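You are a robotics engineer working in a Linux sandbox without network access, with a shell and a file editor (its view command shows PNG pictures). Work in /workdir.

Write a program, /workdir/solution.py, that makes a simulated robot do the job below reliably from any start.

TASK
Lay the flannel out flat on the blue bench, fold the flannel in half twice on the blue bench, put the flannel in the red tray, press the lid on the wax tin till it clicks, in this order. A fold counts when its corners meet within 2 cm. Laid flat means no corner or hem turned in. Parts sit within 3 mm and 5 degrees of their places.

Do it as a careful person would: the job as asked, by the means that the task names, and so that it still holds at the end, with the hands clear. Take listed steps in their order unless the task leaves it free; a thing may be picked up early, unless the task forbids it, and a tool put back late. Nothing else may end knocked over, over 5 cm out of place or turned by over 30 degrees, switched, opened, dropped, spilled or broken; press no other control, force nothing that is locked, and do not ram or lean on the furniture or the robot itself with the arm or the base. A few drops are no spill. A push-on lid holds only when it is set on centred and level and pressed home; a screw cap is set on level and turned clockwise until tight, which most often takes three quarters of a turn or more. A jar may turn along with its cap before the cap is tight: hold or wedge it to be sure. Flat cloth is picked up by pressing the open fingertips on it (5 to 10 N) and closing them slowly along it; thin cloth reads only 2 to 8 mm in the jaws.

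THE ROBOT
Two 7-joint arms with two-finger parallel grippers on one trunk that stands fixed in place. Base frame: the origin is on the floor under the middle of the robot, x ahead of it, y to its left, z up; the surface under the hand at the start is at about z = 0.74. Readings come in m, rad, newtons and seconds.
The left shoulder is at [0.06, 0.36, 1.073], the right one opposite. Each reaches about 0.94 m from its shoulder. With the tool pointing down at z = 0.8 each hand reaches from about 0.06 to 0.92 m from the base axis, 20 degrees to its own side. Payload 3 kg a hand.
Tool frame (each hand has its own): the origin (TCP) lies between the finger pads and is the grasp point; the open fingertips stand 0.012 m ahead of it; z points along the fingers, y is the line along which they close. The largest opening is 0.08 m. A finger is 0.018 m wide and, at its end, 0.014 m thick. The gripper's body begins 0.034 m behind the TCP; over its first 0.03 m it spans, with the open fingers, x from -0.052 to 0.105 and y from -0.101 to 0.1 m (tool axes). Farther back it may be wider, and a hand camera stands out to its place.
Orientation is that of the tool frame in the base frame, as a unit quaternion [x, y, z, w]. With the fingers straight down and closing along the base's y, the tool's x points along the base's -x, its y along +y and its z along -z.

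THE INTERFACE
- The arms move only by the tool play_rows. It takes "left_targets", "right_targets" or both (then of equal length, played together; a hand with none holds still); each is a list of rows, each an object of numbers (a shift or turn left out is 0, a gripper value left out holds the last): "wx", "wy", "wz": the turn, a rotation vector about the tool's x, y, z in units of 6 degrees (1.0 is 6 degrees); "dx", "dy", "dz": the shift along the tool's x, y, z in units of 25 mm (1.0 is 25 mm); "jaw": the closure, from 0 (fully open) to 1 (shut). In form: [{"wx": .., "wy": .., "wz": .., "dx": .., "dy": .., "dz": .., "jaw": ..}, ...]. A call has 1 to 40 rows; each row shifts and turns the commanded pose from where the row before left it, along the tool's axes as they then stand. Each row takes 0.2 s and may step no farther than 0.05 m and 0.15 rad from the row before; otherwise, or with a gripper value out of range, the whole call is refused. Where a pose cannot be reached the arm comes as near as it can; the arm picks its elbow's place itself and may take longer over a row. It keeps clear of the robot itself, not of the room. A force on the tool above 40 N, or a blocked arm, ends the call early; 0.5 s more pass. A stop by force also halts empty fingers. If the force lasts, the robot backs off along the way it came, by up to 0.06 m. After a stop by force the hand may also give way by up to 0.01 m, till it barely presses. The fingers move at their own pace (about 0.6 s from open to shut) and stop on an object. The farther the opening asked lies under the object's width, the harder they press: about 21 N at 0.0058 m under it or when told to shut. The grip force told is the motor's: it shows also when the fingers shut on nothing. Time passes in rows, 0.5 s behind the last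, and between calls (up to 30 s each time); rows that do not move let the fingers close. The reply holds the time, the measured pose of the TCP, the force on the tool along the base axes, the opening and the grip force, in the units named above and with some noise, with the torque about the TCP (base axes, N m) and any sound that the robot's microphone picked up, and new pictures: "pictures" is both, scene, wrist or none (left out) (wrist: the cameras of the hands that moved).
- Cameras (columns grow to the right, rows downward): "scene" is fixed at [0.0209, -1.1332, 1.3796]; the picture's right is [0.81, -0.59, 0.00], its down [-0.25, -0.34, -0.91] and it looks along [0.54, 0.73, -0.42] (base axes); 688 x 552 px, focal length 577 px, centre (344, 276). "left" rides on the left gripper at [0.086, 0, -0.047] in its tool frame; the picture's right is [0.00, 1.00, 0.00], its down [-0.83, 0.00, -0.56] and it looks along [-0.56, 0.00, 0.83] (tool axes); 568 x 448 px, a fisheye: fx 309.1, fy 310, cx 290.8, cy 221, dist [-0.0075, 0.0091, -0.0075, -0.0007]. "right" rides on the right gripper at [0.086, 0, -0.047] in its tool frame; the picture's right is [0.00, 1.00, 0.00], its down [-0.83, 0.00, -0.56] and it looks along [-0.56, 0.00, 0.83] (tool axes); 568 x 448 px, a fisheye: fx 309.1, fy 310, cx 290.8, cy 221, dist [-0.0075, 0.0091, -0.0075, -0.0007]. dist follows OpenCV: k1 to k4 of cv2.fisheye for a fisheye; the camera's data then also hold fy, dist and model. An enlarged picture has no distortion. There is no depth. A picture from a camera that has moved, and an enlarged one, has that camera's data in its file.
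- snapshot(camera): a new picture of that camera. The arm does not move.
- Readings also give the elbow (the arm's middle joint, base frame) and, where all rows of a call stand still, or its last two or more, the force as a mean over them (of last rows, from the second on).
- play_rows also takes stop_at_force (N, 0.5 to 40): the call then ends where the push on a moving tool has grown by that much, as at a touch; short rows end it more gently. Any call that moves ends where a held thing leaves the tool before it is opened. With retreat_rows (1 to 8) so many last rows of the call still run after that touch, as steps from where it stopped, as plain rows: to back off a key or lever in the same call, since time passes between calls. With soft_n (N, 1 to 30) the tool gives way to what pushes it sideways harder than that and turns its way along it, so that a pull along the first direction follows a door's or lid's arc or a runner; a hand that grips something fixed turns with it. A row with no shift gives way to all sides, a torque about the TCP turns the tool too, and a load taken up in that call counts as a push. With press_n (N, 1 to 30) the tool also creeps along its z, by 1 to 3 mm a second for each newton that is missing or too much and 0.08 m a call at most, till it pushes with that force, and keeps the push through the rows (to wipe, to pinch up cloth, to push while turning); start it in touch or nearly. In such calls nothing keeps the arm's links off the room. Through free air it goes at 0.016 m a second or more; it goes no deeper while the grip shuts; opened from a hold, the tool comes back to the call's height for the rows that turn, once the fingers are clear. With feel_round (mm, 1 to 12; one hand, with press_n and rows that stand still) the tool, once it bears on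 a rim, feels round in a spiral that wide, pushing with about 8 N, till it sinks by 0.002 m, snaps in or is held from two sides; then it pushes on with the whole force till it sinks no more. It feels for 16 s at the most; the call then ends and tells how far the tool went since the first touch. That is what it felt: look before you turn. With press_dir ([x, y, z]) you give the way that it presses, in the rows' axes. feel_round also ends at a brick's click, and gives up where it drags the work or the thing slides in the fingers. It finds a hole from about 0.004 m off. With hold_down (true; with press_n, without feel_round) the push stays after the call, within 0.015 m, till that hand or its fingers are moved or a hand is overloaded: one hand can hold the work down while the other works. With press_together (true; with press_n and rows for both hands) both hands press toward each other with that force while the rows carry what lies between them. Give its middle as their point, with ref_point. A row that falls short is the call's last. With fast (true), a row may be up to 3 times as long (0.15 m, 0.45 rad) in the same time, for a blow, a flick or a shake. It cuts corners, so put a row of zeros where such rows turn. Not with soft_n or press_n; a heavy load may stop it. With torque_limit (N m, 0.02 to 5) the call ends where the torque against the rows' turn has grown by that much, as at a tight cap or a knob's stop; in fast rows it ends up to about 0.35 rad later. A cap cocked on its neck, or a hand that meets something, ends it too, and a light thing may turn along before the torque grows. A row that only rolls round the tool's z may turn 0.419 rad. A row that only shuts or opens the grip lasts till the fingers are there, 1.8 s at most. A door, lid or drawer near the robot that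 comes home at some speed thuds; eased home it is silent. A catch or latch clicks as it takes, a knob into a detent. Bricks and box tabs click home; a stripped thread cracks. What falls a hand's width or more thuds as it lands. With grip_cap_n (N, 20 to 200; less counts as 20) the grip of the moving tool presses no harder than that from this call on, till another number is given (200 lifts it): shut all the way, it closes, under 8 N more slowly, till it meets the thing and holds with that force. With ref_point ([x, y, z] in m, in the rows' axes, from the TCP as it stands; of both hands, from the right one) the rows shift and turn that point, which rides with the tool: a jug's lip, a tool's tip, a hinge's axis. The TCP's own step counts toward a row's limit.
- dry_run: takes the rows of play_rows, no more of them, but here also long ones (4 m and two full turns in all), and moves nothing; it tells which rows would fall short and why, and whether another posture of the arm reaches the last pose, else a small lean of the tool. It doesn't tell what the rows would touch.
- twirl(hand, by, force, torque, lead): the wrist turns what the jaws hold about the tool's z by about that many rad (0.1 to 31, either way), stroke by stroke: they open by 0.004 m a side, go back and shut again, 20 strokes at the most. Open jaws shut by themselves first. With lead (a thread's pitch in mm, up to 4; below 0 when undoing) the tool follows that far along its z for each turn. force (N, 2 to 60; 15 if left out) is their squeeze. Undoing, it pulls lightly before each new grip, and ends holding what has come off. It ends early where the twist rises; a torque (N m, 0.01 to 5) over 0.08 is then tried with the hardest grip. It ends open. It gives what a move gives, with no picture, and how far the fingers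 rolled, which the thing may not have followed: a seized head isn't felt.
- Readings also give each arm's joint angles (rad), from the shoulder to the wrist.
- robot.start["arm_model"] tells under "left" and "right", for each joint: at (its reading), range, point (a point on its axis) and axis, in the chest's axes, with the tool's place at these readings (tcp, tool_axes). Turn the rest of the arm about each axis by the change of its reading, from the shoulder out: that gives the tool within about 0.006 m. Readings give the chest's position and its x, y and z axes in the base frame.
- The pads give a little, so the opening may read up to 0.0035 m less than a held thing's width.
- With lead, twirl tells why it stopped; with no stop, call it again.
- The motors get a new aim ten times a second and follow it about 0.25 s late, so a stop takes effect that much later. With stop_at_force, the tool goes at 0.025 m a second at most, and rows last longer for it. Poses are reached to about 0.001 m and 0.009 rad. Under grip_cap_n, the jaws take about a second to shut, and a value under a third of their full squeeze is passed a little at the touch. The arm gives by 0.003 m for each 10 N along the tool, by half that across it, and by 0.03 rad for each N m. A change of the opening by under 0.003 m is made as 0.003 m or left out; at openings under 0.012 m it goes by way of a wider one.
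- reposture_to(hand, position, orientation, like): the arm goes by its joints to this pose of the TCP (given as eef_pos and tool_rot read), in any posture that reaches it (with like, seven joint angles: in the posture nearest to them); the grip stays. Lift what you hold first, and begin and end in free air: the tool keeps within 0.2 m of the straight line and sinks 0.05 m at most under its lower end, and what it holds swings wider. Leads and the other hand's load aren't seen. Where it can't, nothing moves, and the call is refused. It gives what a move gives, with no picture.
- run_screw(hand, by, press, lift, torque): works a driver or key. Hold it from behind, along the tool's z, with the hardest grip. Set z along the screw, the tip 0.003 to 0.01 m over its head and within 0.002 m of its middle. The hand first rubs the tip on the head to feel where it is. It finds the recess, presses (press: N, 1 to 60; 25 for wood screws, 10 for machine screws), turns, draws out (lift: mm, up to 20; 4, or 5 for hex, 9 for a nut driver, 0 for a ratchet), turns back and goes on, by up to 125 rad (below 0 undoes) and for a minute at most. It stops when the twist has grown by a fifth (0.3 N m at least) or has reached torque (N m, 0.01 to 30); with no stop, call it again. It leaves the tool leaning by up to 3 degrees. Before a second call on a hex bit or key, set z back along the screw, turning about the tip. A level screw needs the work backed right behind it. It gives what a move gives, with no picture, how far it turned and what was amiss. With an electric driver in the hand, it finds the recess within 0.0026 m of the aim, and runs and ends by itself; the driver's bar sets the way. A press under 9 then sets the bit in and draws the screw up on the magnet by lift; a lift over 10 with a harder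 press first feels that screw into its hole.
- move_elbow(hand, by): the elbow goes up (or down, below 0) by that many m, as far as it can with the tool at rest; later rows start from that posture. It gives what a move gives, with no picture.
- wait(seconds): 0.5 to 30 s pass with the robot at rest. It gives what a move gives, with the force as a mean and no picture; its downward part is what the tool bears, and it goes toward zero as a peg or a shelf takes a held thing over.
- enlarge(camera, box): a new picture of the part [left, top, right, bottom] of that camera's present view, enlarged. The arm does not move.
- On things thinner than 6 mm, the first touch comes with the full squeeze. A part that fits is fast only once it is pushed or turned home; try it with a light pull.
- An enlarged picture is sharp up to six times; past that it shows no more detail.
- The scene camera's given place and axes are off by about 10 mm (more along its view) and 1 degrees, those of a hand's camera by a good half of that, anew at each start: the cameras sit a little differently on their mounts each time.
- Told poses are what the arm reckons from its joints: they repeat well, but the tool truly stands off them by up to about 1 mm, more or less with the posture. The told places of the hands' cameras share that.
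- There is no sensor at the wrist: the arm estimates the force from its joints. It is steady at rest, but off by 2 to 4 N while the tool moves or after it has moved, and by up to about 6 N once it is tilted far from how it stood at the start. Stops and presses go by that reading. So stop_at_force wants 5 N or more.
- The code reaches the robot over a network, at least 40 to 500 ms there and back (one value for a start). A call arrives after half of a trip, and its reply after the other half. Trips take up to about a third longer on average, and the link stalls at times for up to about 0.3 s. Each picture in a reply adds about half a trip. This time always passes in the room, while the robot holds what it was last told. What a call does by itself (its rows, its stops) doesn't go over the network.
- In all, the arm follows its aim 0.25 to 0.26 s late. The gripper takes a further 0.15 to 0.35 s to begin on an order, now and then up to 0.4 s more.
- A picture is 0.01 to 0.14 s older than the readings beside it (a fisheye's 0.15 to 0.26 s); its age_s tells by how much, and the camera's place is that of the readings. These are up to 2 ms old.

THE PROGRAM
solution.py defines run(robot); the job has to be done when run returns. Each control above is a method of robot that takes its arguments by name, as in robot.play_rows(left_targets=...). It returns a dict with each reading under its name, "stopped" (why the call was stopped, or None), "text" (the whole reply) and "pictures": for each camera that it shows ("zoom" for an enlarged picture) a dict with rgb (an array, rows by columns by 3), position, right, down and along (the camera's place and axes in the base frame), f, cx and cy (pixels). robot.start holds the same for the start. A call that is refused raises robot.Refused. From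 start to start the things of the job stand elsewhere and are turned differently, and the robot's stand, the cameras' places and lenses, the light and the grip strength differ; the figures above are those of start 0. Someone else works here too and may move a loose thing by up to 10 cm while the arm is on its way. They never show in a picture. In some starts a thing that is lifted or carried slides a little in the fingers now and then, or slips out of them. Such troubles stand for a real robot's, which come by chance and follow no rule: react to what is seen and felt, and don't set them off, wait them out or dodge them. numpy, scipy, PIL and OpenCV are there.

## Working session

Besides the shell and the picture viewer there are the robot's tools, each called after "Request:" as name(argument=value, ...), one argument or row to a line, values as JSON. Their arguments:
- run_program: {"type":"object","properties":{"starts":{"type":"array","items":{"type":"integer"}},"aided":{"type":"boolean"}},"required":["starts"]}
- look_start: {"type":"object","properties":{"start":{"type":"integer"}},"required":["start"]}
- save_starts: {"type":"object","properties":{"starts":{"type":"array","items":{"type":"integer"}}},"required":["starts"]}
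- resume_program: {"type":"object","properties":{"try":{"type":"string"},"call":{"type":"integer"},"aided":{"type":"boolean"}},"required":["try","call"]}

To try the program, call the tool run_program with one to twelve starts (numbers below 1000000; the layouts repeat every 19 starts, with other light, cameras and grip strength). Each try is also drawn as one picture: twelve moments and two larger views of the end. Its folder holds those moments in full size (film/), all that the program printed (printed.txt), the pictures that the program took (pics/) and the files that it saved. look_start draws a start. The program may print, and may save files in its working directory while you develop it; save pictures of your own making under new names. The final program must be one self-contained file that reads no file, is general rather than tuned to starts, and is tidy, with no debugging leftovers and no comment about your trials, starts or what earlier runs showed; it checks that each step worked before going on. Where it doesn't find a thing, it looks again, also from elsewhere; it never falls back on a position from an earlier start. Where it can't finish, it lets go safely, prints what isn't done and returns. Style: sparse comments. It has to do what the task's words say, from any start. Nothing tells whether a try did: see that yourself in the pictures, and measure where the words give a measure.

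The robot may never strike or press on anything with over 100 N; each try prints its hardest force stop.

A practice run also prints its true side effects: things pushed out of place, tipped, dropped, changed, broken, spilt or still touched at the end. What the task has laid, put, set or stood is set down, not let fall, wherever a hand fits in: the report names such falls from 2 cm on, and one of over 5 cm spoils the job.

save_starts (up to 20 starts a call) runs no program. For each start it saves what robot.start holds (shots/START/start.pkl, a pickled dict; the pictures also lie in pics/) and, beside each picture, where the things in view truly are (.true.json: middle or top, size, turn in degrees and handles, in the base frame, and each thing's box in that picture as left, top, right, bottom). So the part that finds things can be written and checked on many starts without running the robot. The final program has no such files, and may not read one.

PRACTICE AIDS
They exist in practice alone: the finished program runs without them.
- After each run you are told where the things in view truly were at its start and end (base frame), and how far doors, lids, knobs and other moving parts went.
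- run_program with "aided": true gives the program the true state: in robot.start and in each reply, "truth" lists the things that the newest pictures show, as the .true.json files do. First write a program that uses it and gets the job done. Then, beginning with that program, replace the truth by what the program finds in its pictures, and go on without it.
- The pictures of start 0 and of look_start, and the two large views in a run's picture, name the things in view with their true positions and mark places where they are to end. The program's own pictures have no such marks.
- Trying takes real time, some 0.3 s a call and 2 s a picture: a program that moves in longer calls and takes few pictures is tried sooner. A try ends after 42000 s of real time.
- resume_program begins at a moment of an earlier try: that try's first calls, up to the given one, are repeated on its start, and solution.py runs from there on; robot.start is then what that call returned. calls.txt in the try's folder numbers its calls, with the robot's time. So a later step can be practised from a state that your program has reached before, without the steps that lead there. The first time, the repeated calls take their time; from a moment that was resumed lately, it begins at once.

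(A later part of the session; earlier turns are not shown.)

```bash
cd /workdir; cat src/b_vis.py src/c_find.py
```

```text
# ---------------------------------------------------------------- cameras

class View:
    """A hand camera's picture with its lens; mount corrects the told place (shift, turn) in the camera's axes."""

    def __init__(self, picture, hand, mount=None):
        self.rgb = np.ascontiguousarray(picture['rgb'])
        self.hand = hand
        self.k = np.array(picture['dist']) if picture.get('model') == 'fisheye' else None
        self.f = np.array([picture['f'], picture.get('fy', picture['f'])])
        self.c = np.array([picture['cx'], picture['cy']])
        self.above_fingers = self.c[1] + 0.29 * self.f[1]
        self.told_place = np.array(picture['position'], float)
        self.told_axes = Rotation.from_matrix(np.c_[picture['right'], picture['down'], picture['along']]).as_matrix()
        self.correct(np.zeros(6) if mount is None else mount)

    def correct(self, mount):
        self.place = self.told_place + self.told_axes @ mount[:3]
        self.axes = self.told_axes @ Rotation.from_rotvec(mount[3:6]).as_matrix()

    def bend(self, t):
        t2 = t * t
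        return t * (1 + t2 * (self.k[0] + t2 * (self.k[1] + t2 * (self.k[2] + t2 * self.k[3]))))

    def project(self, points):
        q = (np.asarray(points, float) - self.place) @ self.axes
        if self.k is None:
            scale = 1 / np.maximum(q[..., 2], 1e-6)
        else:
            r = np.hypot(q[..., 0], q[..., 1]) + 1e-12
            t = np.arctan2(r, q[..., 2])
            scale = np.where(t < 1.3, self.bend(t), 9.0) / r
        return q[..., :2] * scale[..., None] * self.f + self.c

    def rays(self, pixels):
        n = (np.asarray(pixels, float) - self.c) / self.f
        r = norm(n) + 1e-12
        t = np.arctan(r) if self.k is None else r.copy()
        for _ in range(0 if self.k is None else 4):
            t += r - self.bend(t)
        return np.concatenate([n * (np.sin(t) / r)[..., None], np.cos(t)[..., None]], -1) @ self.axes.T

    def hit(self, pixels, z):
        d = self.rays(pixels)
        return self.place + d * ((z - self.place[2]) / np.minimum(d[..., 2], -1e-3))[..., None]


class Grid:
    """A level raster over the bench; rows run along x, columns along y."""

    def __init__(self, low, high, step):
        self.low, self.step = np.array(low, float), step
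        self.shape = tuple(np.ceil((np.array(high) - self.low) / step).astype(int))
        self.xy = self.low + np.stack(np.mgrid[:self.shape[0], :self.shape[1]], -1) * step

    def at(self, cells):
        return self.low + np.asarray(cells, float)[..., ::-1] * self.step

    def cell(self, xy):
        return ((np.asarray(xy, float)[..., :2] - self.low) / self.step)[..., ::-1]

    def read(self, image, xy):
        c = np.rint(self.cell(xy)).astype(int)
        return image[np.clip(c[..., 1], 0, self.shape[0] - 1), np.clip(c[..., 0], 0, self.shape[1] - 1)]

    def warp(self, view, z, *images, lowest=None):
        """The images as seen from above on the level z, and where they cover the raster."""
        uv = view.project(np.dstack([self.xy, np.full(self.shape, z)])).astype(np.float32)
        h, w = view.rgb.shape[:2]
        seen = (uv[..., 0] > 1) & (uv[..., 0] < w - 2) & (uv[..., 1] > 1) & (uv[..., 1] < (lowest or h - 2))
        return (*(cv2.remap(image, uv[..., 0], uv[..., 1], cv2.INTER_LINEAR) for image in images), seen)


def tones(view, blur):
    """Yellowness and redness, both nearly independent of the brightness."""
    r, g, b = cv2.split(cv2.GaussianBlur(view.rgb.astype(np.float32), (0, 0), blur) + 6)
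    return ((r + g) / 2 - b) / ((r + g) / 2 + b), (r - g) / (r + g)


def disc(radius):
    return cv2.getStructuringElement(cv2.MORPH_ELLIPSE, (2 * int(radius) + 1,) * 2)


def grow(mask, radius):
    return cv2.dilate(mask.astype(np.uint8), disc(radius)) > 0


def shrink(mask, radius):
    return cv2.erode(mask.astype(np.uint8), disc(radius)) > 0


def largest(mask):
    n, labels, stats, _ = cv2.connectedComponentsWithStats(mask.astype(np.uint8), connectivity=4)
    return labels == 1 + np.argmax(stats[1:, 4]) if n > 1 else np.zeros(mask.shape, bool)


def local_mean(image, mask, sigma):
    w = mask.astype(np.float32)
    return cv2.GaussianBlur(image * w, (0, 0), sigma) / (cv2.GaussianBlur(w, (0, 0), sigma) + 1e-6)


def grain(view, grid, z):
    """The bench's fine mottling as seen from above, and where it is to be seen."""
    yellow, red = tones(view, 1.5)
    blue = ((yellow < -0.045) & (red < 0.02) & (view.rgb.max(2) > 45)).astype(np.float32)
    light, blue, seen = grid.warp(view, z, np.log(view.rgb.astype(np.float32).sum(2) + 10), blue)
    ok = shrink((blue > 0.99) & seen, 4).astype(np.float32)
    return np.clip((local_mean(light, ok, 1.0) - local_mean(light, ok, 5)) * ok, -0.03, 0.03), ok


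def match_grain(views, grid, z, reach):
    """Rows of (view, other view, likeness, pixel, other pixel) for patches of the bench that two views share."""
    maps = [grain(v, grid, z) for v in views]
    half, found = 20, []
    edge = half + reach
    cover = [cv2.blur(ok, (2 * half + 1,) * 2) for _, ok in maps]
    spots = [(i, j) for i in range(edge, grid.shape[0] - edge, 26) for j in range(edge, grid.shape[1] - edge, 26)]
    for a, b in ((a, b) for a in range(len(views)) for b in range(a)):
        for i, j in spots:
            if min(cover[a][i, j], cover[b][i, j]) < 0.85:
                continue
            score = cv2.matchTemplate(maps[b][0][i - edge:i + edge + 1, j - edge:j + edge + 1],
                                      maps[a][0][i - half:i + half + 1, j - half:j + half + 1], cv2.TM_CCOEFF_NORMED)
            _, best, _, (u, v) = cv2.minMaxLoc(score)
            if best < 0.3 or not (0 < u < 2 * reach and 0 < v < 2 * reach):
                continue
            du, dv = ((p - m) / (2 * (2 * best - p - m) + 1e-9) for m, p in
                      ((score[v, u - 1], score[v, u + 1]), (score[v - 1, u], score[v + 1, u])))
            here, there = grid.at([[j, i], [j + u + du - reach, i + v + dv - reach]])
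            found.append((a, b, best, *views[a].project([*here, z]), *views[b].project([*there, z])))
    return np.array(found).reshape(-1, 7)


def calibrate(views):
    """The mounts of both hand cameras, from how their views of the bench's grain fit together."""
    grid = Grid([0.2, -0.8], [1.05, 0.6], 0.002)
    spread = np.array(([0.005] * 3 + [0.01] * 3) * 2)
    x = np.zeros(12)

    def mount(x):
        mounts = dict(zip(HANDS, (x * spread).reshape(2, 6)))
        for v in views:
            v.correct(mounts[v.hand])
        return mounts

    def gaps(x):
        mount(x)
        out = np.zeros((len(pairs), 2))
        for n, v in enumerate(views):
            for side, sign in ((0, 1), (1, -1)):
                pick = pairs[:, side] == n
                out[pick] += sign * v.hit(pairs[pick, 3 + 2 * side:5 + 2 * side], BENCH)[:, :2]
        return out * pairs[:, 2:3]

    for reach, scale in ((20, 0.003), (8, 0.001), (3, 0.0006)):
        mount(x)
        pairs = match_grain(views, grid, BENCH, reach)
        if len(pairs) < 30:
            break
        x = least_squares(lambda x: np.r_[gaps(x).ravel() / scale, 0.6 * x], x, loss='cauchy').x
    log('CAL', len(pairs), (norm(gaps(x)) < 0.001).sum(), repr(x * spread))  # DBG
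    return mount(x)


# ---------------------------------------------------------------- finding things

def around(image, radius, n=16):
    """The image's values on a circle round each cell."""
    size = image.shape[::-1]
    return np.array([cv2.warpAffine(image, np.float32([[1, 0, -u], [0, 1, -v]]), size, borderMode=cv2.BORDER_REPLICATE)
                     for u, v in radius * heading(np.arange(n) * 360 / n)])


def best_cell(score, grid, seen, radius):
    score = np.where(shrink(seen, radius / grid.step), cv2.GaussianBlur(score, (0, 0), 0.8), -1)
    _, best, _, cell = cv2.minMaxLoc(score)
    return grid.at(cell), best


def spot_lid(view, grid, z):
    """The place of the lid's pale ring on the level z, and how well it shows."""
    light, seen = grid.warp(view, z, np.log(view.rgb[..., 0].astype(np.float32) + 20))
    inner, ring, outer = (around(light, (LID_RING + d) / grid.step) for d in (-0.006, 0, 0.0055))
    return best_cell(np.sort(ring - np.maximum(inner, outer), 0)[3:9].mean(0), grid, seen, 0.02)


def spot_tin(view, grid, z):
    """The place of the amber wax on the level z, and how well it shows."""
    yellow, seen = grid.warp(view, z, tones(view, 0.6)[0])
    yellow = np.clip(yellow, -0.05, 0.25)
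    inner, outer = (around(yellow, (TIN_RADIUS + d) / grid.step) for d in (-0.007, 0.006))
    step = np.minimum(inner, np.minimum(inner.min(0), yellow) + 0.05) - outer
    return best_cell(np.sort(step, 0)[3:9].mean(0), grid, seen, 0.025)


def tray_mask(view):
    yellow, red = tones(view, 0.7)
    rgb = view.rgb.astype(int)
    return ((red > 0.12) & (rgb[..., 1] - rgb[..., 2] < 0.3 * (rgb[..., 0] - rgb[..., 1])) & (rgb[..., 0] > 40)).astype(np.float32)


def near_edge(views, z):
    """The x of the bench's edge on the robot's side, and how well it shows."""
    grid = Grid([0.15, -0.6], [0.55, 0.3], 0.002)
    steps = []
    for view in views:
        light, seen = grid.warp(view, z, np.log(view.rgb.astype(np.float32) + 15))
        step = np.zeros(grid.shape)
        step[2:-2] = np.abs(light[4:] - light[:-4]).mean(2)
        steps.append(np.ma.array(step, mask=~shrink(seen, 3)))
    steps = np.ma.concatenate(steps, 1)
    profile = np.where(steps.count(1) > 100, np.ma.median(steps, 1).filled(0), 0)
    strong = np.flatnonzero((profile > 0.5 * profile.max()) & (profile == maximum_filter1d(profile, 9)))
    return grid.low[0] + strong[-1] * grid.step, profile.max()


def cloth_share(view):
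    """For each pixel, how far it is flannel: 0.5 on the outline."""
    yellow, red = tones(view, 0.6)
    sure = largest((yellow > 0.33) & (red < 0.2))
    n, labels = cv2.connectedComponents(shrink((yellow > 0.14) & (red < 0.2), 1).astype(np.uint8), connectivity=4)
    core = (np.bincount(labels[sure], minlength=n) > 30)[labels] & (labels > 0)
    if core.sum() < 50:
        return np.zeros(yellow.shape, np.float32)
    _, g, b = cv2.split(cv2.GaussianBlur(view.rgb.astype(np.float32), (0, 0), 0.6))
    inner, near = shrink(core, 1), grow(core, 4)
    high, low = (local_mean(g - b, mask, 4) for mask in (inner, ~near))
    return np.maximum(np.clip((g - b - low) / np.maximum(high - low, 15), 0, 1) * near, inner).astype(np.float32)


def outline(mask, grid):
    """The mask's outer border as points 1 mm apart, anticlockwise seen from above."""
    found = cv2.findContours(mask.astype(np.uint8), cv2.RETR_EXTERNAL, cv2.CHAIN_APPROX_NONE)[0]
    p = gaussian_filter1d(grid.at(max(found, key=len)[:, 0]), 1.0, axis=0, mode='wrap')
    if cross(p, np.roll(p, -1, 0)).sum() < 0:
        p = p[::-1]
    p = np.vstack([p, p[:1]])
    s = np.r_[0, np.cumsum(norm(np.diff(p, axis=0)))]
    t = np.arange(0, s[-1], 0.001)
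    return np.c_[np.interp(t, s, p[:, 0]), np.interp(t, s, p[:, 1])]


class Tip:
    """A convex point of an outline; arms run back and ahead from it."""

    def __init__(self, line, index):
        n = len(line)
        back, ahead = (fit_line(line[(index + way * np.arange(3, 20)) % n]) for way in (-1, 1))
        self.index = index
        self.arms = {-1: back[1], 1: ahead[1]}
        self.angle = np.degrees(np.arccos(np.clip(back[1] @ ahead[1], -1, 1)))
        self.point = meet(back, ahead) if 40 < self.angle < 140 else line[index]
        self.blunt = norm(line[(index + np.arange(-4, 5)) % n] - self.point).min()
        self.wavy = max(back[2], ahead[2])
        self.square = 78 < self.angle < 106 and self.blunt < 0.003 and self.wavy < 0.00045


class Cloth:
    """The flannel's footprint: what all the views that cover a spot show as flannel."""

    def __init__(self, views, z):
        self.z = z
        shares = [cloth_share(v) for v in views]
        spots = np.vstack([v.hit(np.argwhere(s > 0.5)[::23, ::-1], z)[:, :2] for v, s in zip(views, shares)])
        spots = spots[norm(spots - [0.6, -0.1]) < 0.8]
        self.area, self.whole = 0.0, False
        self.views = views  # DBG
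        if len(spots) < 20:
            return
        self.grid = Grid(spots.min(0) - 0.03, spots.max(0) + 0.03, 0.001)
        share, covered = np.ones(self.grid.shape, np.float32), np.zeros(self.grid.shape, bool)
        for view, s in zip(views, shares):
            s, seen = self.grid.warp(view, z, s, lowest=view.above_fingers)
            share = np.where(seen, np.minimum(share, s), share)
            covered |= seen
        self.mask = largest((share > 0.5) & covered)
        self.area = self.mask.sum() * 1e-6
        if self.area < 0.003:
            return
        self.whole = not (grow(self.mask, 2) & ~covered).any()
        self.middle = self.grid.xy[self.mask].mean(0)
        self.depth = cv2.distanceTransform(self.mask.astype(np.uint8), cv2.DIST_L2, 3) * 0.001
        self.line = line = outline(self.mask, self.grid)
        a, b = line - np.roll(line, 9, 0), np.roll(line, -9, 0) - line
        self.along = unit(a + b)
        self.bend = gaussian_filter1d(np.arctan2(cross(a, b), (a * b).sum(1)), 1.0, mode='wrap')
        peaks = (self.bend > 0.6) & (self.bend == maximum_filter1d(self.bend, 13, mode='wrap'))
        self.tips = [Tip(line, i) for i in np.flatnonzero(peaks)]

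    def still_there(self, views):
        """Whether newer views still show flannel all over the footprint."""
        for view in views:
            yellow, seen = self.grid.warp(view, self.z, tones(view, 1.0)[0], lowest=view.above_fingers)
            bare = (self.depth > 0.008) & seen & (yellow < 0)
            log('BARE', bare.sum())  # DBG
            if bare.sum() > 150:
                return False
        return True

    def hem(self, tip, way):
        """How many mm the outline runs on from a tip without a sharp turn."""
        ahead = (tip.index + way * np.arange(14, 380)) % len(self.line)
        heads = self.along[ahead] * way
        so_far = unit(self.line[ahead] - tip.point)
        off = (heads * so_far).sum(1) < np.cos(np.radians(32))
        off[:-8] &= off[8:]
        return 14 + (int(np.argmax(off)) if off.any() else len(off))

    def under(self, p):
        """How far inside the outline both open fingertips come down."""
        return self.grid.read(self.depth, fingertips(p)).min()

    def quad(self):
        """The corners of the four straight sides that fit the outline best, and how far it strays from them."""
        box = cv2.boxPoints(cv2.minAreaRect((self.line * 1000).astype(np.float32))).astype(float) / 1000
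        corners = box if cross(box[1] - box[0], box[2] - box[1]) > 0 else box[::-1]
        for _ in range(2):
            away = np.array([to_segment(self.line, a, b) for a, b in zip(corners, np.roll(corners, -1, 0))])
            plain = norm(self.line[:, None] - corners).min(1) > 0.012
            sides = [self.line[plain & (away.argmin(0) == k)] for k in range(4)]
            if min(map(len, sides)) < 20:
                return corners, 1.0
            lines = [fit_line(side) for side in sides]
            corners = np.array([meet(lines[k - 1], lines[k]) for k in range(4)])
        away = np.array([to_segment(self.line, a, b) for a, b in zip(corners, np.roll(corners, -1, 0))])
        return corners, away.min(0).max()


def fingertips(p):
    return p[:2] + np.outer([-1, 1], (PINCH / 2 + 0.003) * heading(p[3] + 90))


def ring_middle(view, image, rough, z, radius, edge):
    """The middle and radius of a bright ring, or of a bright disc's edge, on the level z."""
    rays = heading(np.arange(0, 360, 5.0))
    radii = radius + np.arange(-0.005, 0.005, 0.0001)
    circle = np.r_[rough, radius]
    for _ in range(2):
        spots = circle[:2] + radii[:, None] * rays[:, None]
        uv = view.project(np.dstack([spots, np.full(spots.shape[:2], z)])).astype(np.float32)
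        profile = cv2.remap(image, uv[..., 0], uv[..., 1], cv2.INTER_LINEAR)
        strength = gaussian_filter1d(-profile if edge else profile, 5, axis=1, order=int(edge), mode='nearest')
        rim = spots[np.arange(len(rays)), strength.argmax(1)]
        circle = least_squares(lambda c: (norm(rim - c[:2]) - c[2]) / 0.0002, circle, loss='cauchy', x_scale=0.001).x
    log('RING', circle, np.median(abs(norm(rim - circle[:2]) - circle[2])).round(5))  # DBG
    return circle[:2], circle[2]


def find_lid(view, near, z):
    rough, score = spot_lid(view, Grid(near - 0.09, near + 0.09, 0.001), z)
    log('lid score', score)  # DBG
    return ring_middle(view, view.rgb[..., 0].astype(np.float32), rough, z, LID_RING, False)[0] if score > 0.06 else None


def find_tin(view, near, z):
    rough, score = spot_tin(view, Grid(near - 0.09, near + 0.09, 0.001), z)
    log('tin score', score)  # DBG
    return ring_middle(view, tones(view, 0.6)[0], rough, z, TIN_RADIUS - 0.001, True)[0] if score > 0.15 else None
```

```bash
cd /workdir; cat src/d_plan.py
```

```text
# ---------------------------------------------------------------- planning

# A grasp is a spot and the direction along which the fingers close. It lies this far from an edge
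# that runs beside the fingers, and this far from one that the outer finger stands on.
BESIDE, BEYOND = 0.012, PINCH / 2 + 0.0105
LEANING = (0.42, 0, -0.91)


class Bench:
    """What is known of the bench: its near edge and where the tray, the tin and the lid stand."""

    grid = Grid([0.2, -0.78], [1.02, 0.52], 0.002)

    def __init__(self, edge):
        self.edge = edge
        self.tray = self.tin = self.lid = None

    def update(self, views):
        """Takes in new views; returns whether they bear out the tray's place."""
        small = Grid([self.edge, -0.75], [0.92, 0.15], 0.002)
        for name, spot, height, least in (('lid', spot_lid, LID_HEIGHT, 0.06), ('tin', spot_tin, TIN_HEIGHT, 0.2)):
            place, score = max((spot(v, small, BENCH + height) for v in views), key=lambda found: found[1])
            if score > least:
                setattr(self, name, place)
        reds = []
        for view in views:
            red, seen = self.grid.warp(view, BENCH + TRAY_RIM, tray_mask(view), lowest=view.above_fingers)
            red = largest((red > 0.5) & seen & (self.grid.xy[..., 0] > self.edge))
            reds.append(red)
            if red.sum() > 3000 and not (grow(red, 2) & ~seen).any():
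                middle, size, angle = cv2.minAreaRect(np.argwhere(red)[:, ::-1].astype(np.float32))
                if max(abs(np.array(size) * self.grid.step - TRAY_SIZE)) < 0.02:
                    self.tray = (self.grid.at(middle), wrap(-angle, 90))
        if self.tray is None:
            return False
        return (reds[0] & (self.map_room() > 0.02)).sum() < 150

    def map_room(self):
        """Maps the room for cloth on the bench, and for fingers, which also fit into the tray."""
        to_tray = self.to_tray(self.grid.xy)
        small = [norm(self.grid.xy - p) - LID_RADIUS for p in (self.tin, self.lid) if p is not None]
        self.room = np.minimum.reduce([to_tray] + small)
        self.finger_room = np.minimum.reduce([np.abs(to_tray + 0.007) - 0.007, self.grid.xy[..., 0] - self.edge + 0.005] + small)
        return to_tray

    def to_tray(self, xy):
        middle, turn = self.tray
        d = np.abs((xy - middle) @ heading(np.array([turn, turn + 90])).T) - TRAY_SIZE / 2
        return norm(np.maximum(d, 0)) + np.minimum(d.max(-1), 0)

    def fingers_fit(self, p):
        tips = p[:2] + np.outer(np.linspace(-1, 1, 5), (PINCH / 2 + 0.008) * heading(p[3] + 90))
        return self.grid.read(self.finger_room, tips).min() > 0.014

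    def site(self, pair, size, turns, ways, then):
        """Where to let go of a piece that is dragged along way * heading(turn), as (pair, way), or None.

        size is how far the piece trails behind the hands and how wide it is; then are the two
        spots (behind the hands, to their left) that are likely to be pinched next.
        """
        length, width = size
        middles = Grid([self.edge, -0.45], [0.84, 0.12], 0.006).xy.reshape(-1, 2)
        across = np.linspace(-width / 2, width / 2, 10)
        piece = np.array([(u, v) for u in np.linspace(0.012 - length, 0.012, 10) for v in across])
        trail = np.array([(-length - u, v) for u in (0.025, 0.05) for v in across])
        fingers = []
        for hand, yaw in zip(HANDS, pair.yaws):
            outward = SIDE[hand] * (pair.span + pair.slack() * np.array([0, 1])) / 2
            fingers += [(u, v) + t * heading(yaw + 90) for u in (0, -0.025) for v in outward for t in (-0.031, 0, 0.031)]
        best, best_score = None, -np.inf
        for turn in turns:
            for way in ways:
                axes = np.array([way * heading(turn), heading(turn + 90)])
                later = sorted(np.array(then) * [-1, 1] @ axes, key=lambda p: -p[1])
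                spare, gap = [], []
                for left, right in (np.outer([1, -1], pair.span / 2 * axes[1]), later):
                    left, right = middles + left, middles + right
                    spare.append(np.minimum(spare_reach('left', left, TOUCH), spare_reach('right', right, TOUCH)))
                    gap.append(arm_gap(left, right) - np.minimum(0.145, norm(left - right) - 0.006))
                start = middles - (length + 0.06) * axes[0]
                spare[1] = np.minimum.reduce([spare[1]] + [spare_reach(h, start + SIDE[h] * pair.span / 2 * axes[1], TOUCH + length, LEANING) for h in HANDS])
                ok = np.flatnonzero((spare[0] > 0.002) & (gap[0] > 0))
                spots = middles[ok, None] + np.array(fingers) @ axes
                ok = ok[np.minimum(self.grid.read(self.room, spots), spots[..., 0] - self.edge + 0.012).min(1) > 0.014]
                if not len(ok):
                    continue
                spots = middles[ok, None] + piece @ axes
                room = np.minimum(self.grid.read(self.room, spots), spots[..., 0] - self.edge - 0.008)
                swept = self.grid.read(self.room, middles[ok, None] + trail @ axes).min(1)
                score = (ease(room.min(1), 0.012) + np.minimum(room, 0).sum(1) / 0.05 + 0.4 * ease(swept, 0.012)
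                         + 0.3 * ease(spare[0][ok], 0.015) + 0.3 * ease(spare[1][ok], 0.015)
                         + 0.2 * ease(gap[0][ok], 0.01) + 0.4 * ease(gap[1][ok], 0.004) - 0.002 * abs(abs(turn) - turns[0]))
                k = np.argmax(score)
                if score[k] > best_score:
                    best, best_score = (pair.but(middle=middles[ok[k]], turn=turn), way), score[k]
                    told = (score[k], middles[ok[k]], turn, way, pair.span, 'room', room[k].min(), swept[k], 'spare', spare[0][ok[k]], spare[1][ok[k]], 'gap', gap[0][ok[k]], gap[1][ok[k]])  # DBG
        log('SITE', *[a if isinstance(a, str) else np.round(a, 3) for a in (told if best else [])])  # DBG
        return best

    def fitting(self, cloth, *grasps):
        """The pair that takes two grasps, if the arms can."""
        grasps = sorted(grasps, key=lambda grasp: -grasp[0][1])
        poses = [pose(spot, TOUCH, bearing(closing) - 90) for spot, closing in grasps]
        if not all(spare_reach(h, p[:2], TOUCH) > 0.001 and cloth.under(p) > 0.004 and self.fingers_fit(p) for h, p in zip(HANDS, poses)):
            return None
        pair = Pair.of(*poses)
        # Each camera points away from the other hand, or at the robot.
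        pair.yaws = wrap(pair.yaws + [70, -70], 180) - [70, -70]
        return pair if pair.clear() and pair.but(span=pair.span - 0.8 * pair.slack()).clear() else None


def ease(margin, scale):
    """Rises with a margin and levels off at 0 once there is plenty of it."""
    x = margin / scale
    return np.where(x > 0, -np.exp(-np.abs(x)), x - 1)


def corner_grasps(tip, way):
    """The grasps at a corner that close along and across the hem that runs the given way."""
    hem, side = tip.arms[way], tip.arms[-way]
    return (tip.point + hem * BEYOND + side * BESIDE, hem), (tip.point + hem * BESIDE + side * BEYOND, side)


def hem_holds(cloth):
    """Holds on a hem that runs from a clean corner, as (merit, grasp, other grasp)."""
    n = len(cloth.line)
    for tip in (t for t in cloth.tips if t.square):
        for way in (-1, 1):
            run = cloth.hem(tip, way)
            for end in cloth.tips:
                length = (end.index - tip.index) * way % n
                if end.square and length < run + 15 and abs(length / 1000 - CLOTH) < 0.03:
                    merit = 1.0 - 200 * (tip.wavy + end.wavy) + min(run, 330) / 1000
                    for i, a in enumerate(corner_grasps(tip, way)):
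                        for j, b in enumerate(corner_grasps(end, -way)):
                            yield merit - 0.1 * (i + j), a, b
            for length in range(min(run, 330) - 35, 160, -10):
                k = (tip.index + way * length) % n
                inward = heading(bearing(cloth.along[k]) + 90)
                merit = length / 1000 + min(cloth.hem(tip, -way), 100) / 2000
                for i, a in enumerate(corner_grasps(tip, way)):
                    yield merit - 0.01 * i, a, (cloth.line[k] + inward * BESIDE, cloth.along[k])


def rim_grasps(cloth):
    """Grasps just inside the outline, as (merit, grasp); those at corners are best."""
    ends = [(t.index, 0.08 if t.square else 0.02) for t in cloth.tips] + [(k, 0) for k in range(0, len(cloth.line), 40)]
    inside = cloth.grid.xy[::2, ::2][cloth.depth[::2, ::2] > 0.009]
    for k, bonus in ends:
        near = inside[norm(inside - cloth.line[k]) < 0.06]
        for closing in heading(np.arange(0, 180, 30)):
            tips = near[:, None] + np.outer([-1, 1], (PINCH / 2 + 0.003) * closing)
            fit = near[cloth.grid.read(cloth.depth, tips).min(1) > 0.009]
            if len(fit):
                away = norm(fit - cloth.line[k])
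                yield bonus - away.min(), (fit[away.argmin()], closing)


def rim_holds(cloth):
    """Holds well apart on the rim."""
    grasps = list(rim_grasps(cloth))
    for i, (merit, a) in enumerate(grasps):
        for other, b in grasps[:i]:
            apart = norm(a[0] - b[0])
            if 0.13 < apart < 0.36:
                yield 0.3 * min(apart, 0.28) + merit + other, a, b


def folded(cloth, folds):
    """The footprint's corners, a long side first, if it is that of the flannel laid flat and folded so many times."""
    corners, stray = cloth.quad()
    sides = norm(np.roll(corners, -1, 0) - corners)
    first = int(sides[1::2].sum() > sides[::2].sum())
    corners, sides = np.roll(corners, -first, 0), np.roll(sides, -first)
    blunt = max(norm(cloth.line - c).min() for c in corners)
    off = sides - CLOTH * np.tile([(1, 1), (1, 0.5), (0.5, 0.5)][folds], 2)
    skew = abs(norm(corners[0] - corners[2]) - norm(corners[1] - corners[3]))
    log('SHAPE', folds, 'off', off, 'stray %.4f blunt %.4f skew %.4f area %.3f' % (stray, blunt, skew, cloth.area / CLOTH ** 2), corners.round(3).tolist())  # DBG
    fine = -0.016 < off.min() and off.max() < 0.012 and stray < 0.01 and skew < 0.025 and blunt < (0.008, 0.012, 0.012)[folds]
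    return corners if fine else None
```

```bash
cd /workdir; cat src/e_job.py; cat dev/l1.py dev/m1.py dev/m2.py dev/which.py dev/build.sh
```

```text
# ---------------------------------------------------------------- looking round

LOOK = 1.08
HOVER = 0.84


class Cell:
    """The robot at its bench: moves the empty hands about and keeps track of what stands where."""

    def __init__(self, robot):
        self.arms = Arms(robot)
        self.mounts = dict.fromkeys(HANDS)
        self.bench = None
        self.spot = np.array([0.55, -0.11])

    def views(self, reply):
        return [View(reply['pictures'][h], h, self.mounts[h]) for h in HANDS if h in reply['pictures']]

    def travel(self, pair, z, **options):
        """Takes the empty hands to a pair, by way of a wider span where they would meet."""
        now, height = self.arms.pair(), self.arms.height()
        path, safe = [], max(height, HOVER)
        if min(self.arms.place(h)[2] for h in HANDS) < HOVER - 0.01:
            path.append(now.at(safe))
        direct = now.sweep(pair, safe, z)
        if min(body_gap(*poses.values()) for poses in direct) > 0.02:
            path += direct
        else:
            first, second = (p.but(span=max(p.span, 0.27)) for p in (now, pair))
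            path += now.sweep(first, safe, safe) + first.sweep(second, safe, z) + second.sweep(pair, z, z)
        return self.arms.move(*path, **options)

    def look(self, pair, z=LOOK):
        return self.views(self.travel(pair, z, rest=1, opening=PINCH, pictures='wrist'))

    def begin(self):
        views = self.views(self.arms.state)
        views += self.look(Pair([0.40, -0.1], 0, 0.56, [0, 0]), 1.12)
        views += self.look(Pair(self.spot, 0, 0.3, [-90, 90]))
        self.mounts = calibrate(views)
        self.bench = Bench(near_edge(views[2:], BENCH)[0] + 0.008)
        self.bench.update(views)
        self.find_things()
        log('BENCH', self.bench.edge, self.bench.tray, self.bench.tin, self.bench.lid)  # DBG
        pickle.dump((self.mounts, BENCH, self.bench.edge, self.bench.tray, self.bench.tin, self.bench.lid), open('cal.pkl', 'wb'))  # DBG

    def find_things(self):
        bench = self.bench
        for x, y in ((0.40, -0.1), (0.55, -0.15), (0.32, -0.05), (0.5, -0.25)):
            if all(thing is not None for thing in (bench.tray, bench.tin, bench.lid)):
                return
            bench.update(self.look(Pair([x, y], 0, 0.6, [0, 0]), 1.14))
        if bench.tray is None:
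            raise GiveUp('the tray is not to be seen')

    def survey(self, thickness=0.002):
        """The flannel as it lies, seen whole from above."""
        for shift in ((0, 0), (0, 0), (0, 0.15), (0, -0.3), (-0.12, 0.15), (0.2, 0)):
            self.spot = np.clip(self.spot + shift, [0.4, -0.3], [0.62, 0.25])
            views = self.look(Pair(self.spot, 0, 0.3, [-90, 90]))
            if not self.bench.update(views):
                self.bench.tray = None
                self.find_things()
            cloth = Cloth(views, BENCH + thickness)
            if cloth.area > 0.003:
                self.spot = cloth.middle
                if cloth.whole:
                    return cloth
        raise GiveUp('the flannel is not to be seen whole')


# ---------------------------------------------------------------- the flannel

LOOSE, FLAT, HALF, QUARTER, STOWED = range(-1, 4)


class Flannel:
    def __init__(self, cell):
        self.cell, self.arms, self.bench = cell, cell.arms, cell.bench
        self.stage = LOOSE
        self.last_held = None
        self.missed = []
        self.stuck = False

    # Handling

    def press(self, hands, force):
        self.arms.play({h: [dict(dx=0.0)] * 5 for h in hands}, press_n=force)

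    def slide(self, pair, other, force):
        """Slides the pressed fingertips, and the cloth under them, from one pair's place to another's."""
        shifts = {h: other.at(0)[h][:3] - pair.at(0)[h][:3] for h in HANDS}
        if max(map(norm, shifts.values())) > 0.002:
            steps = {h: self.arms.rotation(h).inv().apply(shift) / 0.025 / 4 for h, shift in shifts.items()}
            self.arms.play({h: [dict(dx=float(d[0]), dy=float(d[1]))] * 4 for h, d in steps.items()}, press_n=force)

    def pinch(self, pair, cloth, hands=HANDS):
        """Presses the open fingertips on the cloth and closes them along it."""
        arms = self.arms
        if not cloth.still_there(self.cell.look(pair, HOVER)):
            raise Mishap('the flannel has moved')
        spots = {h: pair.at(0)[h][:2] for h in hands}
        reply = arms.move(*({h: pair.at(TOUCH + z)[h] for h in hands} for z in (0.04, 0.02, 0.011)))
        if not reply['stopped']:
            self.press(hands, 7)
        if reply['stopped'] or max(arms.place(h)[2] for h in hands) > TOUCH + 0.018:
            self.missed += spots.values()
            raise Mishap('something is in the way of the fingers')
        if len(hands) == 2:
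            wide, pair = pair, pair.but(span=pair.span - min(pair.slack(), max(pair.gap() - 0.018, 0)))
            self.slide(wide, pair, 7)
        arms.jaws(hands, 0, grip_cap_n=30)
        arms.move({h: pair.at(TOUCH + 0.025)[h] for h in hands})
        empty = [h for h in hands if h not in self.holding()]
        if empty:
            self.missed += [spots[h] for h in empty]
            raise Mishap('a pinch has missed')
        return pair

    def holding(self):
        return [h for h in HANDS if 0.0012 < self.arms.width(h) < 0.03]

    def carry(self, *path, **options):
        reply = self.arms.move(*path, **options)
        if len(self.holding()) < 2:
            raise Mishap('a hand has lost the flannel')
        if reply['stopped'] and 'stop_at_force' not in options:
            raise Mishap(reply['stopped'])
        return reply

    def tighten(self, pair, z):
        """Widens the span till the cloth is taut; returns the pair at which it just is."""
        self.carry(pair.but(span=0.45).at(z), step=0.005, stop_at_force=6)
        left, right = (self.arms.force(h)[:2] @ heading(pair.turn + 90) for h in HANDS)
        pull = max(right - left, 0) / 2
        log('TAUT', self.arms.pair().span, pull, 'was', pair.span)  # DBG
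        return pair.but(span=self.arms.pair().span - 0.003 - min(pull / 700, 0.02))

    def lay(self, pair, way, profile, step):
        """Drags the hanging cloth down to the pair's place; the profile lists (distance to go, height)."""
        first, *rest = (pair.but(middle=pair.middle - way * heading(pair.turn) * d) for d, _ in profile)
        heights = [TOUCH + z for _, z in profile]
        self.carry(*self.arms.pair().sweep(first, self.arms.height(), heights[0]), rest=2, pictures='both')
        self.carry(*(p.at(z) for p, z in zip(rest, heights[1:])), step=step)
        self.cell.spot = pair.middle - way * heading(pair.turn) * profile[0][1] / 2

    def smooth_out(self, pair, other):
        """Lets go with the fingertips pressed down, which spreads the pinched ridges again."""
        self.press(HANDS, 5)
        self.arms.jaws(HANDS, PINCH)
        self.slide(pair, other, 5)

    def set_down(self):
        """Lays what the hands still hold on a free part of the bench."""
        arms, held = self.arms, self.holding()
        now = arms.pair()

        def poses(pair, z):
            return {h: pair.at(z if h in held else max(z, HOVER))[h] for h in HANDS}

        if held and min(arms.place(h)[2] for h in held) < TOUCH + 0.04:
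            arms.move({h: np.r_[arms.place(h)[:2], TOUCH + 0.015, arms.pose(h)[3], 0] for h in held})
        elif held:
            span = min(max(now.span, 0.14 if now.but(span=0.14).gap() > 0.02 else 0.24), 0.28)
            site = self.bench.site(now.but(span=span), (0.3, 0.28), [0], [1], [(0.15, 0.1), (0.15, -0.1)])
            if not site:
                raise GiveUp('no room within reach on the bench')
            self.cell.spot = site[0].middle - [0.15, 0]
            end = site[0].middle - [0.04 * (2 - len(held)), np.mean([SIDE[h] for h in held]) * span / 2]
            high = TOUCH + 0.45
            top, low, last = (site[0].but(middle=end - [d, 0]) for d in (0.27, 0.02, 0))
            arms.move(now.at(high), *now.sweep(top, high, high), rest=1)
            arms.move(poses(low, TOUCH + 0.04), poses(last, TOUCH + 0.018), step=0.035)
            self.last_held = None
        if min(map(arms.width, HANDS)) < PINCH - 0.005:
            arms.jaws(HANDS, PINCH)

    # Spreading

    def fresh(self, spot):
        return all(norm(spot - miss) > 0.018 for miss in self.missed[-6:])

    def choose_hold(self, cloth):
        """The best pair to pinch with and whether it lies on a hem."""
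        for holds in (hem_holds, rim_holds)[int(cloth.area < 0.4 * CLOTH ** 2):]:
            for merit, a, b in sorted(holds(cloth), key=lambda hold: -hold[0]):
                # The edge that was held last may be a fold; the one that hung free is a hem.
                again = self.last_held is not None and max(to_segment(g[0], *self.last_held) for g in (a, b)) < 0.06
                if again or not (self.fresh(a[0]) and self.fresh(b[0])):
                    continue
                pair = self.bench.fitting(cloth, a, b)
                if pair:
                    log('HOLD', holds.__name__, merit, a, b, vars(pair))  # DBG
                    return pair, holds is hem_holds
        return None, False

    def shake_out(self, cloth):
        """Lifts the flannel with one hand, so that it falls open, and lays it down anew."""
        sharp = [t.point for t in sorted(cloth.tips, key=lambda t: t.angle)][:1] or [cloth.middle]
        grasps = [grasp for _, grasp in rim_grasps(cloth) if self.fresh(grasp[0])]
        for spot, closing in sorted(grasps, key=lambda grasp: norm(grasp[0] - sharp[0])):
            for hand in sorted(HANDS, key=lambda h: -spare_reach(h, spot, TOUCH)):
                yaws = [wrap(bearing(closing) - 90 + 70 * SIDE[h], 180) - 70 * SIDE[h] if h == hand else -90 * SIDE[h] for h in HANDS]
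                pair = Pair(spot - [0, SIDE[hand] * 0.14], 0, 0.28, yaws)
                if spare_reach(hand, spot, TOUCH) > 0 and self.bench.fingers_fit(pair.at(0)[hand]) and pair.clear():
                    self.draw(cloth, pair)  # DBG
                    self.pinch(pair, cloth, [hand])
                    self.arms.move(pair.at(TOUCH + 0.2))
                    self.stuck = False
                    return self.set_down()
        raise GiveUp('the flannel is out of reach')

    def spread(self, cloth):
        """Lifts the flannel with both hands, pulls it taut and lays it out behind them."""
        pair, on_hem = (None, False) if self.stuck else self.choose_hold(cloth)
        if pair is None:
            return self.shake_out(cloth)
        self.draw(cloth, pair)  # DBG
        way = -int(np.sign((cloth.middle - pair.middle) @ heading(pair.turn))) if on_hem else 1
        pair = self.pinch(pair, cloth)
        high = TOUCH + 0.37
        lifted = pair.but(middle=(pair.middle + cloth.middle) / 2)
        level = pair.but(middle=[0.55, -0.12], turn=0)
        self.carry(lifted.at(TOUCH + 0.22), *lifted.sweep(level, TOUCH + 0.3, high))
        pair = self.tighten(level, high)
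        trailing = [(CLOTH - 0.024, s * 0.13) for s in (1, -1)]
        for span in np.arange(pair.span, 0.1, -0.03):
            site = self.bench.site(pair.but(span=span), (CLOTH, CLOTH), [0, 4, -4, 8, -8, 13, -13, 19, -19], [way], trailing)
            if site:
                break
        else:
            raise Mishap('no room to spread the flannel')
        pair = site[0]
        self.lay(pair, way, [(0.40, 0.335), (0.30, 0.285), (0.16, 0.145), (0.025, 0.018), (0, 0.009)], 0.03)
        if on_hem:
            self.smooth_out(pair, pair.but(span=pair.span + pair.slack() + 0.004))
        else:
            self.arms.jaws(HANDS, PINCH)
        self.last_held = [p[:2] for p in pair.at(0).values()]
        self.missed = []
        return on_hem

    # Folding

    def fold(self, cloth, corners):
        """Lifts the piece by its middle line, so that both halves hang together, and lays it down."""
        first = self.stage == FLAT
        middles = (corners + np.roll(corners, -1, 0)) / 2
        lines = sorted([middles[::2], middles[1::2]][:1 + first], key=lambda line: abs(line[0, 0] - line[1, 0]))
        half = CLOTH / 2
        for a, b in lines:
            inward, across = unit(b - a) * BESIDE, heading(bearing(b - a) + 90)
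            pair = self.bench.fitting(cloth, (a + inward, across), (b - inward, across))
            if pair is None:
                continue
            if first:
                site = self.bench.site(pair, (half, CLOTH), [70, 78, 62, 86, -70, -78, -62], [1, -1], [(0, 0), (half - 2 * BESIDE, 0)])
            else:
                site = self.bench.site(pair, (half, half), [0, -10, 10, -20, 20, -30, 30], [-1], [(0.03, s * pair.span / 2) for s in (1, -1)])
            if site:
                break
        else:
            self.stage = LOOSE
            return self.spread(cloth)
        end, way = site
        # The half that comes to lie on top takes the inner bend, so it is given less.
        pair = pair.but(middle=pair.middle - way * heading(pair.turn) * (0.003 if first else 0.005))
        self.draw(cloth, pair)  # DBG
        self.pinch(pair, cloth)
        self.carry(pair.at(TOUCH + 0.21), step=0.035)
        self.lay(end, way, [(0.215, 0.185), (0.19, 0.15), (0.14, 0.11), (0.015, 0.016), (0, 0.009)], 0.02)
        self.arms.jaws(HANDS, 0.04)
        self.last_held = None

    def stow(self, cloth, corners):
        """Carries the folded flannel into the tray by the edge nearest the robot."""
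        self.bench.update(self.cell.look(Pair(self.bench.tray[0] - [0.1, 0.2], 0, 0.4, [0, 0]), 1.1))
        tray, tray_turn = self.bench.tray
        k = np.argmin((corners + np.roll(corners, -1, 0))[:, 0])
        a, b, c, d = np.roll(corners, -k, 0)
        along, across = unit(b - a), unit(c + d - a - b)
        pair = self.bench.fitting(cloth, *((p + along * shift + across * (BEYOND + 0.004), across) for p, shift in ((a, BESIDE), (b, -BESIDE))))
        if pair is None:
            raise GiveUp('the folded flannel is out of reach')
        self.draw(cloth, pair)  # DBG
        self.pinch(pair, cloth)
        self.carry(pair.but(middle=pair.middle + heading(pair.turn) * 0.05).at(TOUCH + 0.18), step=0.03)
        end = pair.but(middle=tray - heading(tray_turn) * (CLOTH / 4 - BEYOND - 0.004 - GATHER), turn=tray_turn)
        self.lay(end, -1, [(0.125, 0.16), (0.12, 0.125), (0.10, 0.095), (0.012, 0.026), (0, 0.018)], 0.015)
        self.smooth_out(end, end.but(middle=end.middle - GATHER * heading(tray_turn)))
        self.cell.spot = tray

    def assess(self, cloth):
        """How far the flannel has come, and its corners."""
        in_tray = self.bench.to_tray(cloth.line).max() < -0.005
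        for stage in sorted({FLAT, max(self.stage, FLAT), self.stage + 1}, reverse=True):
            corners = folded(cloth, min(stage, QUARTER))
            if corners is not None and in_tray == (stage == STOWED):
                return stage, corners
        return LOOSE, None

    def do(self):
        on_hem = False
        for _ in range(MOST):
            cloth = self.cell.survey(0.002 * max(1, self.stage + 2))
            before = self.stage
            self.stage, corners = self.assess(cloth)
            log('STAGE', self.stage, 'call', self.arms.count, 'area %.2f' % (cloth.area / CLOTH ** 2))  # DBG
            if self.stage == STOWED:
                self.draw(cloth)  # DBG
                return
            # Where the hem that was held came up double, or a fold is off, the layers have to be parted.
            self.stuck |= self.stage == LOOSE and (on_hem or before > LOOSE) and cloth.area < 0.62 * CLOTH ** 2
            if self.stuck and before > LOOSE: break  # DBG
            on_hem = False
            try:
                if self.stage == LOOSE:
                    on_hem = self.spread(cloth)
                elif self.stage == QUARTER:
                    self.stow(cloth, corners)
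                else:
                    self.fold(cloth, corners)
            except Mishap as mishap:
                log('MISHAP', mishap)  # DBG
                self.set_down()
        self.draw(self.cell.survey())  # DBG
        raise GiveUp('the flannel would not come right')

    def draw(self, cloth, pair=None):  # DBG
        self.drawn = getattr(self, 'drawn', 0) + 1  # DBG
        g = Grid([0.25, -0.48 + 0.17 * (self.stage == STOWED)], [0.9, 0.25 + 0.17 * (self.stage == STOWED)], 0.0013)  # DBG
        v = cloth.views[0]  # DBG
        im = g.warp(v, cloth.z, v.rgb)[0][..., ::-1].copy()  # DBG
        at = lambda p: tuple(int(round(a)) for a in g.cell(p))  # DBG
        [cv2.circle(im, at(p), 0, (0, 0, 0)) for p in cloth.line[::4]]  # DBG
        [cv2.putText(im, '%d' % t.angle, at(t.point), 0, 0.45, (0, 255, 0) if t.square else (255, 255, 255)) for t in cloth.tips]  # DBG
        [cv2.line(im, *map(at, fingertips(p)), (0, 0, 255) if h == 'right' else (255, 0, 0), 2) for h, p in (pair.at(0).items() if pair else [])]  # DBG
        [cv2.drawMarker(im, at(np.array(p)), (255, 0, 255), cv2.MARKER_CROSS, 7) for p in self.arms.truth.get('flannel', {}).get('own_corners', [])]  # DBG
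        cv2.imwrite('d%02d_%03d.png' % (self.drawn, self.arms.count), im)  # DBG
        log('STATE', self.drawn, 'call', self.arms.count, 'area %.2f' % (cloth.area / CLOTH ** 2), [(round(t.angle), round(t.blunt * 1e3, 1), round(t.wavy * 1e3, 2), t.square and (cloth.hem(t, -1), cloth.hem(t, 1))) for t in cloth.tips])  # DBG


def lid_test(cell):
    arms, bench = cell.arms, cell.bench
    hand = 'right'
    cell.travel(Pair([0.42, -0.05], 0, 0.7, [0, 0]), 1.0, opening=0.08)
    def over(xy, z, yaw, **kw):
        return arms.move({hand: pose(xy, z, yaw)}, **kw)
    def locate(xy, find, z, yaws):
        found = []
        for yaw in yaws:
            v = cell.views(over(xy, z + 0.08, yaw, rest=2, pictures='wrist'))[0]
            found.append(find(v, xy, z))
        log('FOUND', found, np.mean(found, 0), {k: o['centre'] for k, o in arms.truth.items() if 'wax' in k})
        return np.mean(found, 0)
    e = easy_yaw(hand, bench.lid)
    lid = locate(bench.lid, find_lid, BENCH + LID_HEIGHT, [e + 90, e - 90])
    yaw = e - 90
    over(lid, BENCH + 0.04, yaw)
    over(lid, BENCH + 0.015, yaw, step=0.01, pictures='wrist')
    arms.jaws([hand], 0, grip_cap_n=30, pictures='wrist')
    over(lid, BENCH + 0.1, yaw, pictures='wrist')
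    tin = locate(bench.tin, find_tin, BENCH + TIN_HEIGHT, [yaw, yaw + 180])
    yaw += 180
    over(tin, BENCH + TIN_HEIGHT + 0.019, yaw, step=0.02, pictures='wrist')
    still = {hand: [dict(dx=0.0)] * 6}
    for options in (dict(press_n=6), dict(press_n=8, feel_round=3), dict(press_n=15), dict(press_n=28)):
        r = arms.play(still, pictures='wrist', **options)
        log('PRESS', options, [l for l in r['text'].splitlines() if not l.startswith(('left', 'chest', 'right_j', 'right_e'))], {k: (o['centre'], o['tilt']) for k, o in arms.truth.items() if 'wax' in k})
    arms.jaws([hand], 0.075)
    over(tin, BENCH + 0.1, yaw, rest=2, pictures='both')
    over(tin, BENCH + TIN_HEIGHT + 0.03, yaw, opening=0.0)
    for options in (dict(press_n=10), dict(press_n=30)):
        r = arms.play({hand: [dict(dx=0.0)] * 8}, pictures='wrist', **options)
        log('PRESS', options, [l for l in r['text'].splitlines() if not l.startswith(('left', 'chest', 'right_j', 'right_e'))], {k: (o['centre'], o['tilt']) for k, o in arms.truth.items() if 'wax' in k})
    r = arms.play({hand: [dict(dz=0.04)] * 6}, pictures='wrist')
    log('PRESS', [l for l in r['text'].splitlines() if not l.startswith(('left', 'chest', 'right_j', 'right_e'))], {k: (o['centre'], o['tilt']) for k, o in arms.truth.items() if 'wax' in k})
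    over(tin, BENCH + 0.1, yaw, rest=2, pictures='both')
MOST = 8


def run(robot):
    cell = Cell(robot)
    try:
        cell.begin()
        Flannel(cell).do()
        lid_test(cell)
    except GiveUp as e:
        print('gave up', e)
MOST = 7


def run(robot):
    cell = Cell(robot)
    try:
        cell.begin()
        if which(robot) in (8, 9, 10, 13):
            return lid_test(cell)
        Flannel(cell).do()
    except GiveUp as e:
        print('gave up', e)


KEYS = [(0.5847, 0.115), (0.5722, 0.1718), (0.5816, 0.1137), (0.4813, 0.0634), (0.6199, 0.1471), (0.6268, 0.1057), (0.6459, 0.1606), (0.4825, 0.0512), (0.5894, 0.1276), (0.5793, 0.1137), (0.4796, 0.0727), (0.6338, 0.1458), (0.6662, 0.1665), (0.4823, 0.0551), (0.4063, 0.0585), (0.6693, 0.185), (0.4093, 0.0336), (0.5542, 0.1802), (0.638, 0.2705), (0.5147, 0.1275)]
def which(robot):
    d = norm(np.array(KEYS) - robot.start['left_eef_pos'][:2])
    return int(d.argmin()) if d.min() < 0.002 else -1
#!/bin/bash
cd /workdir; F=""; for n in "$@"; do F="$F dev/$n.py"; done; cat src/[a-f]_*.py $F > solution.py; python3 -m py_compile solution.py && wc -l solution.py
```

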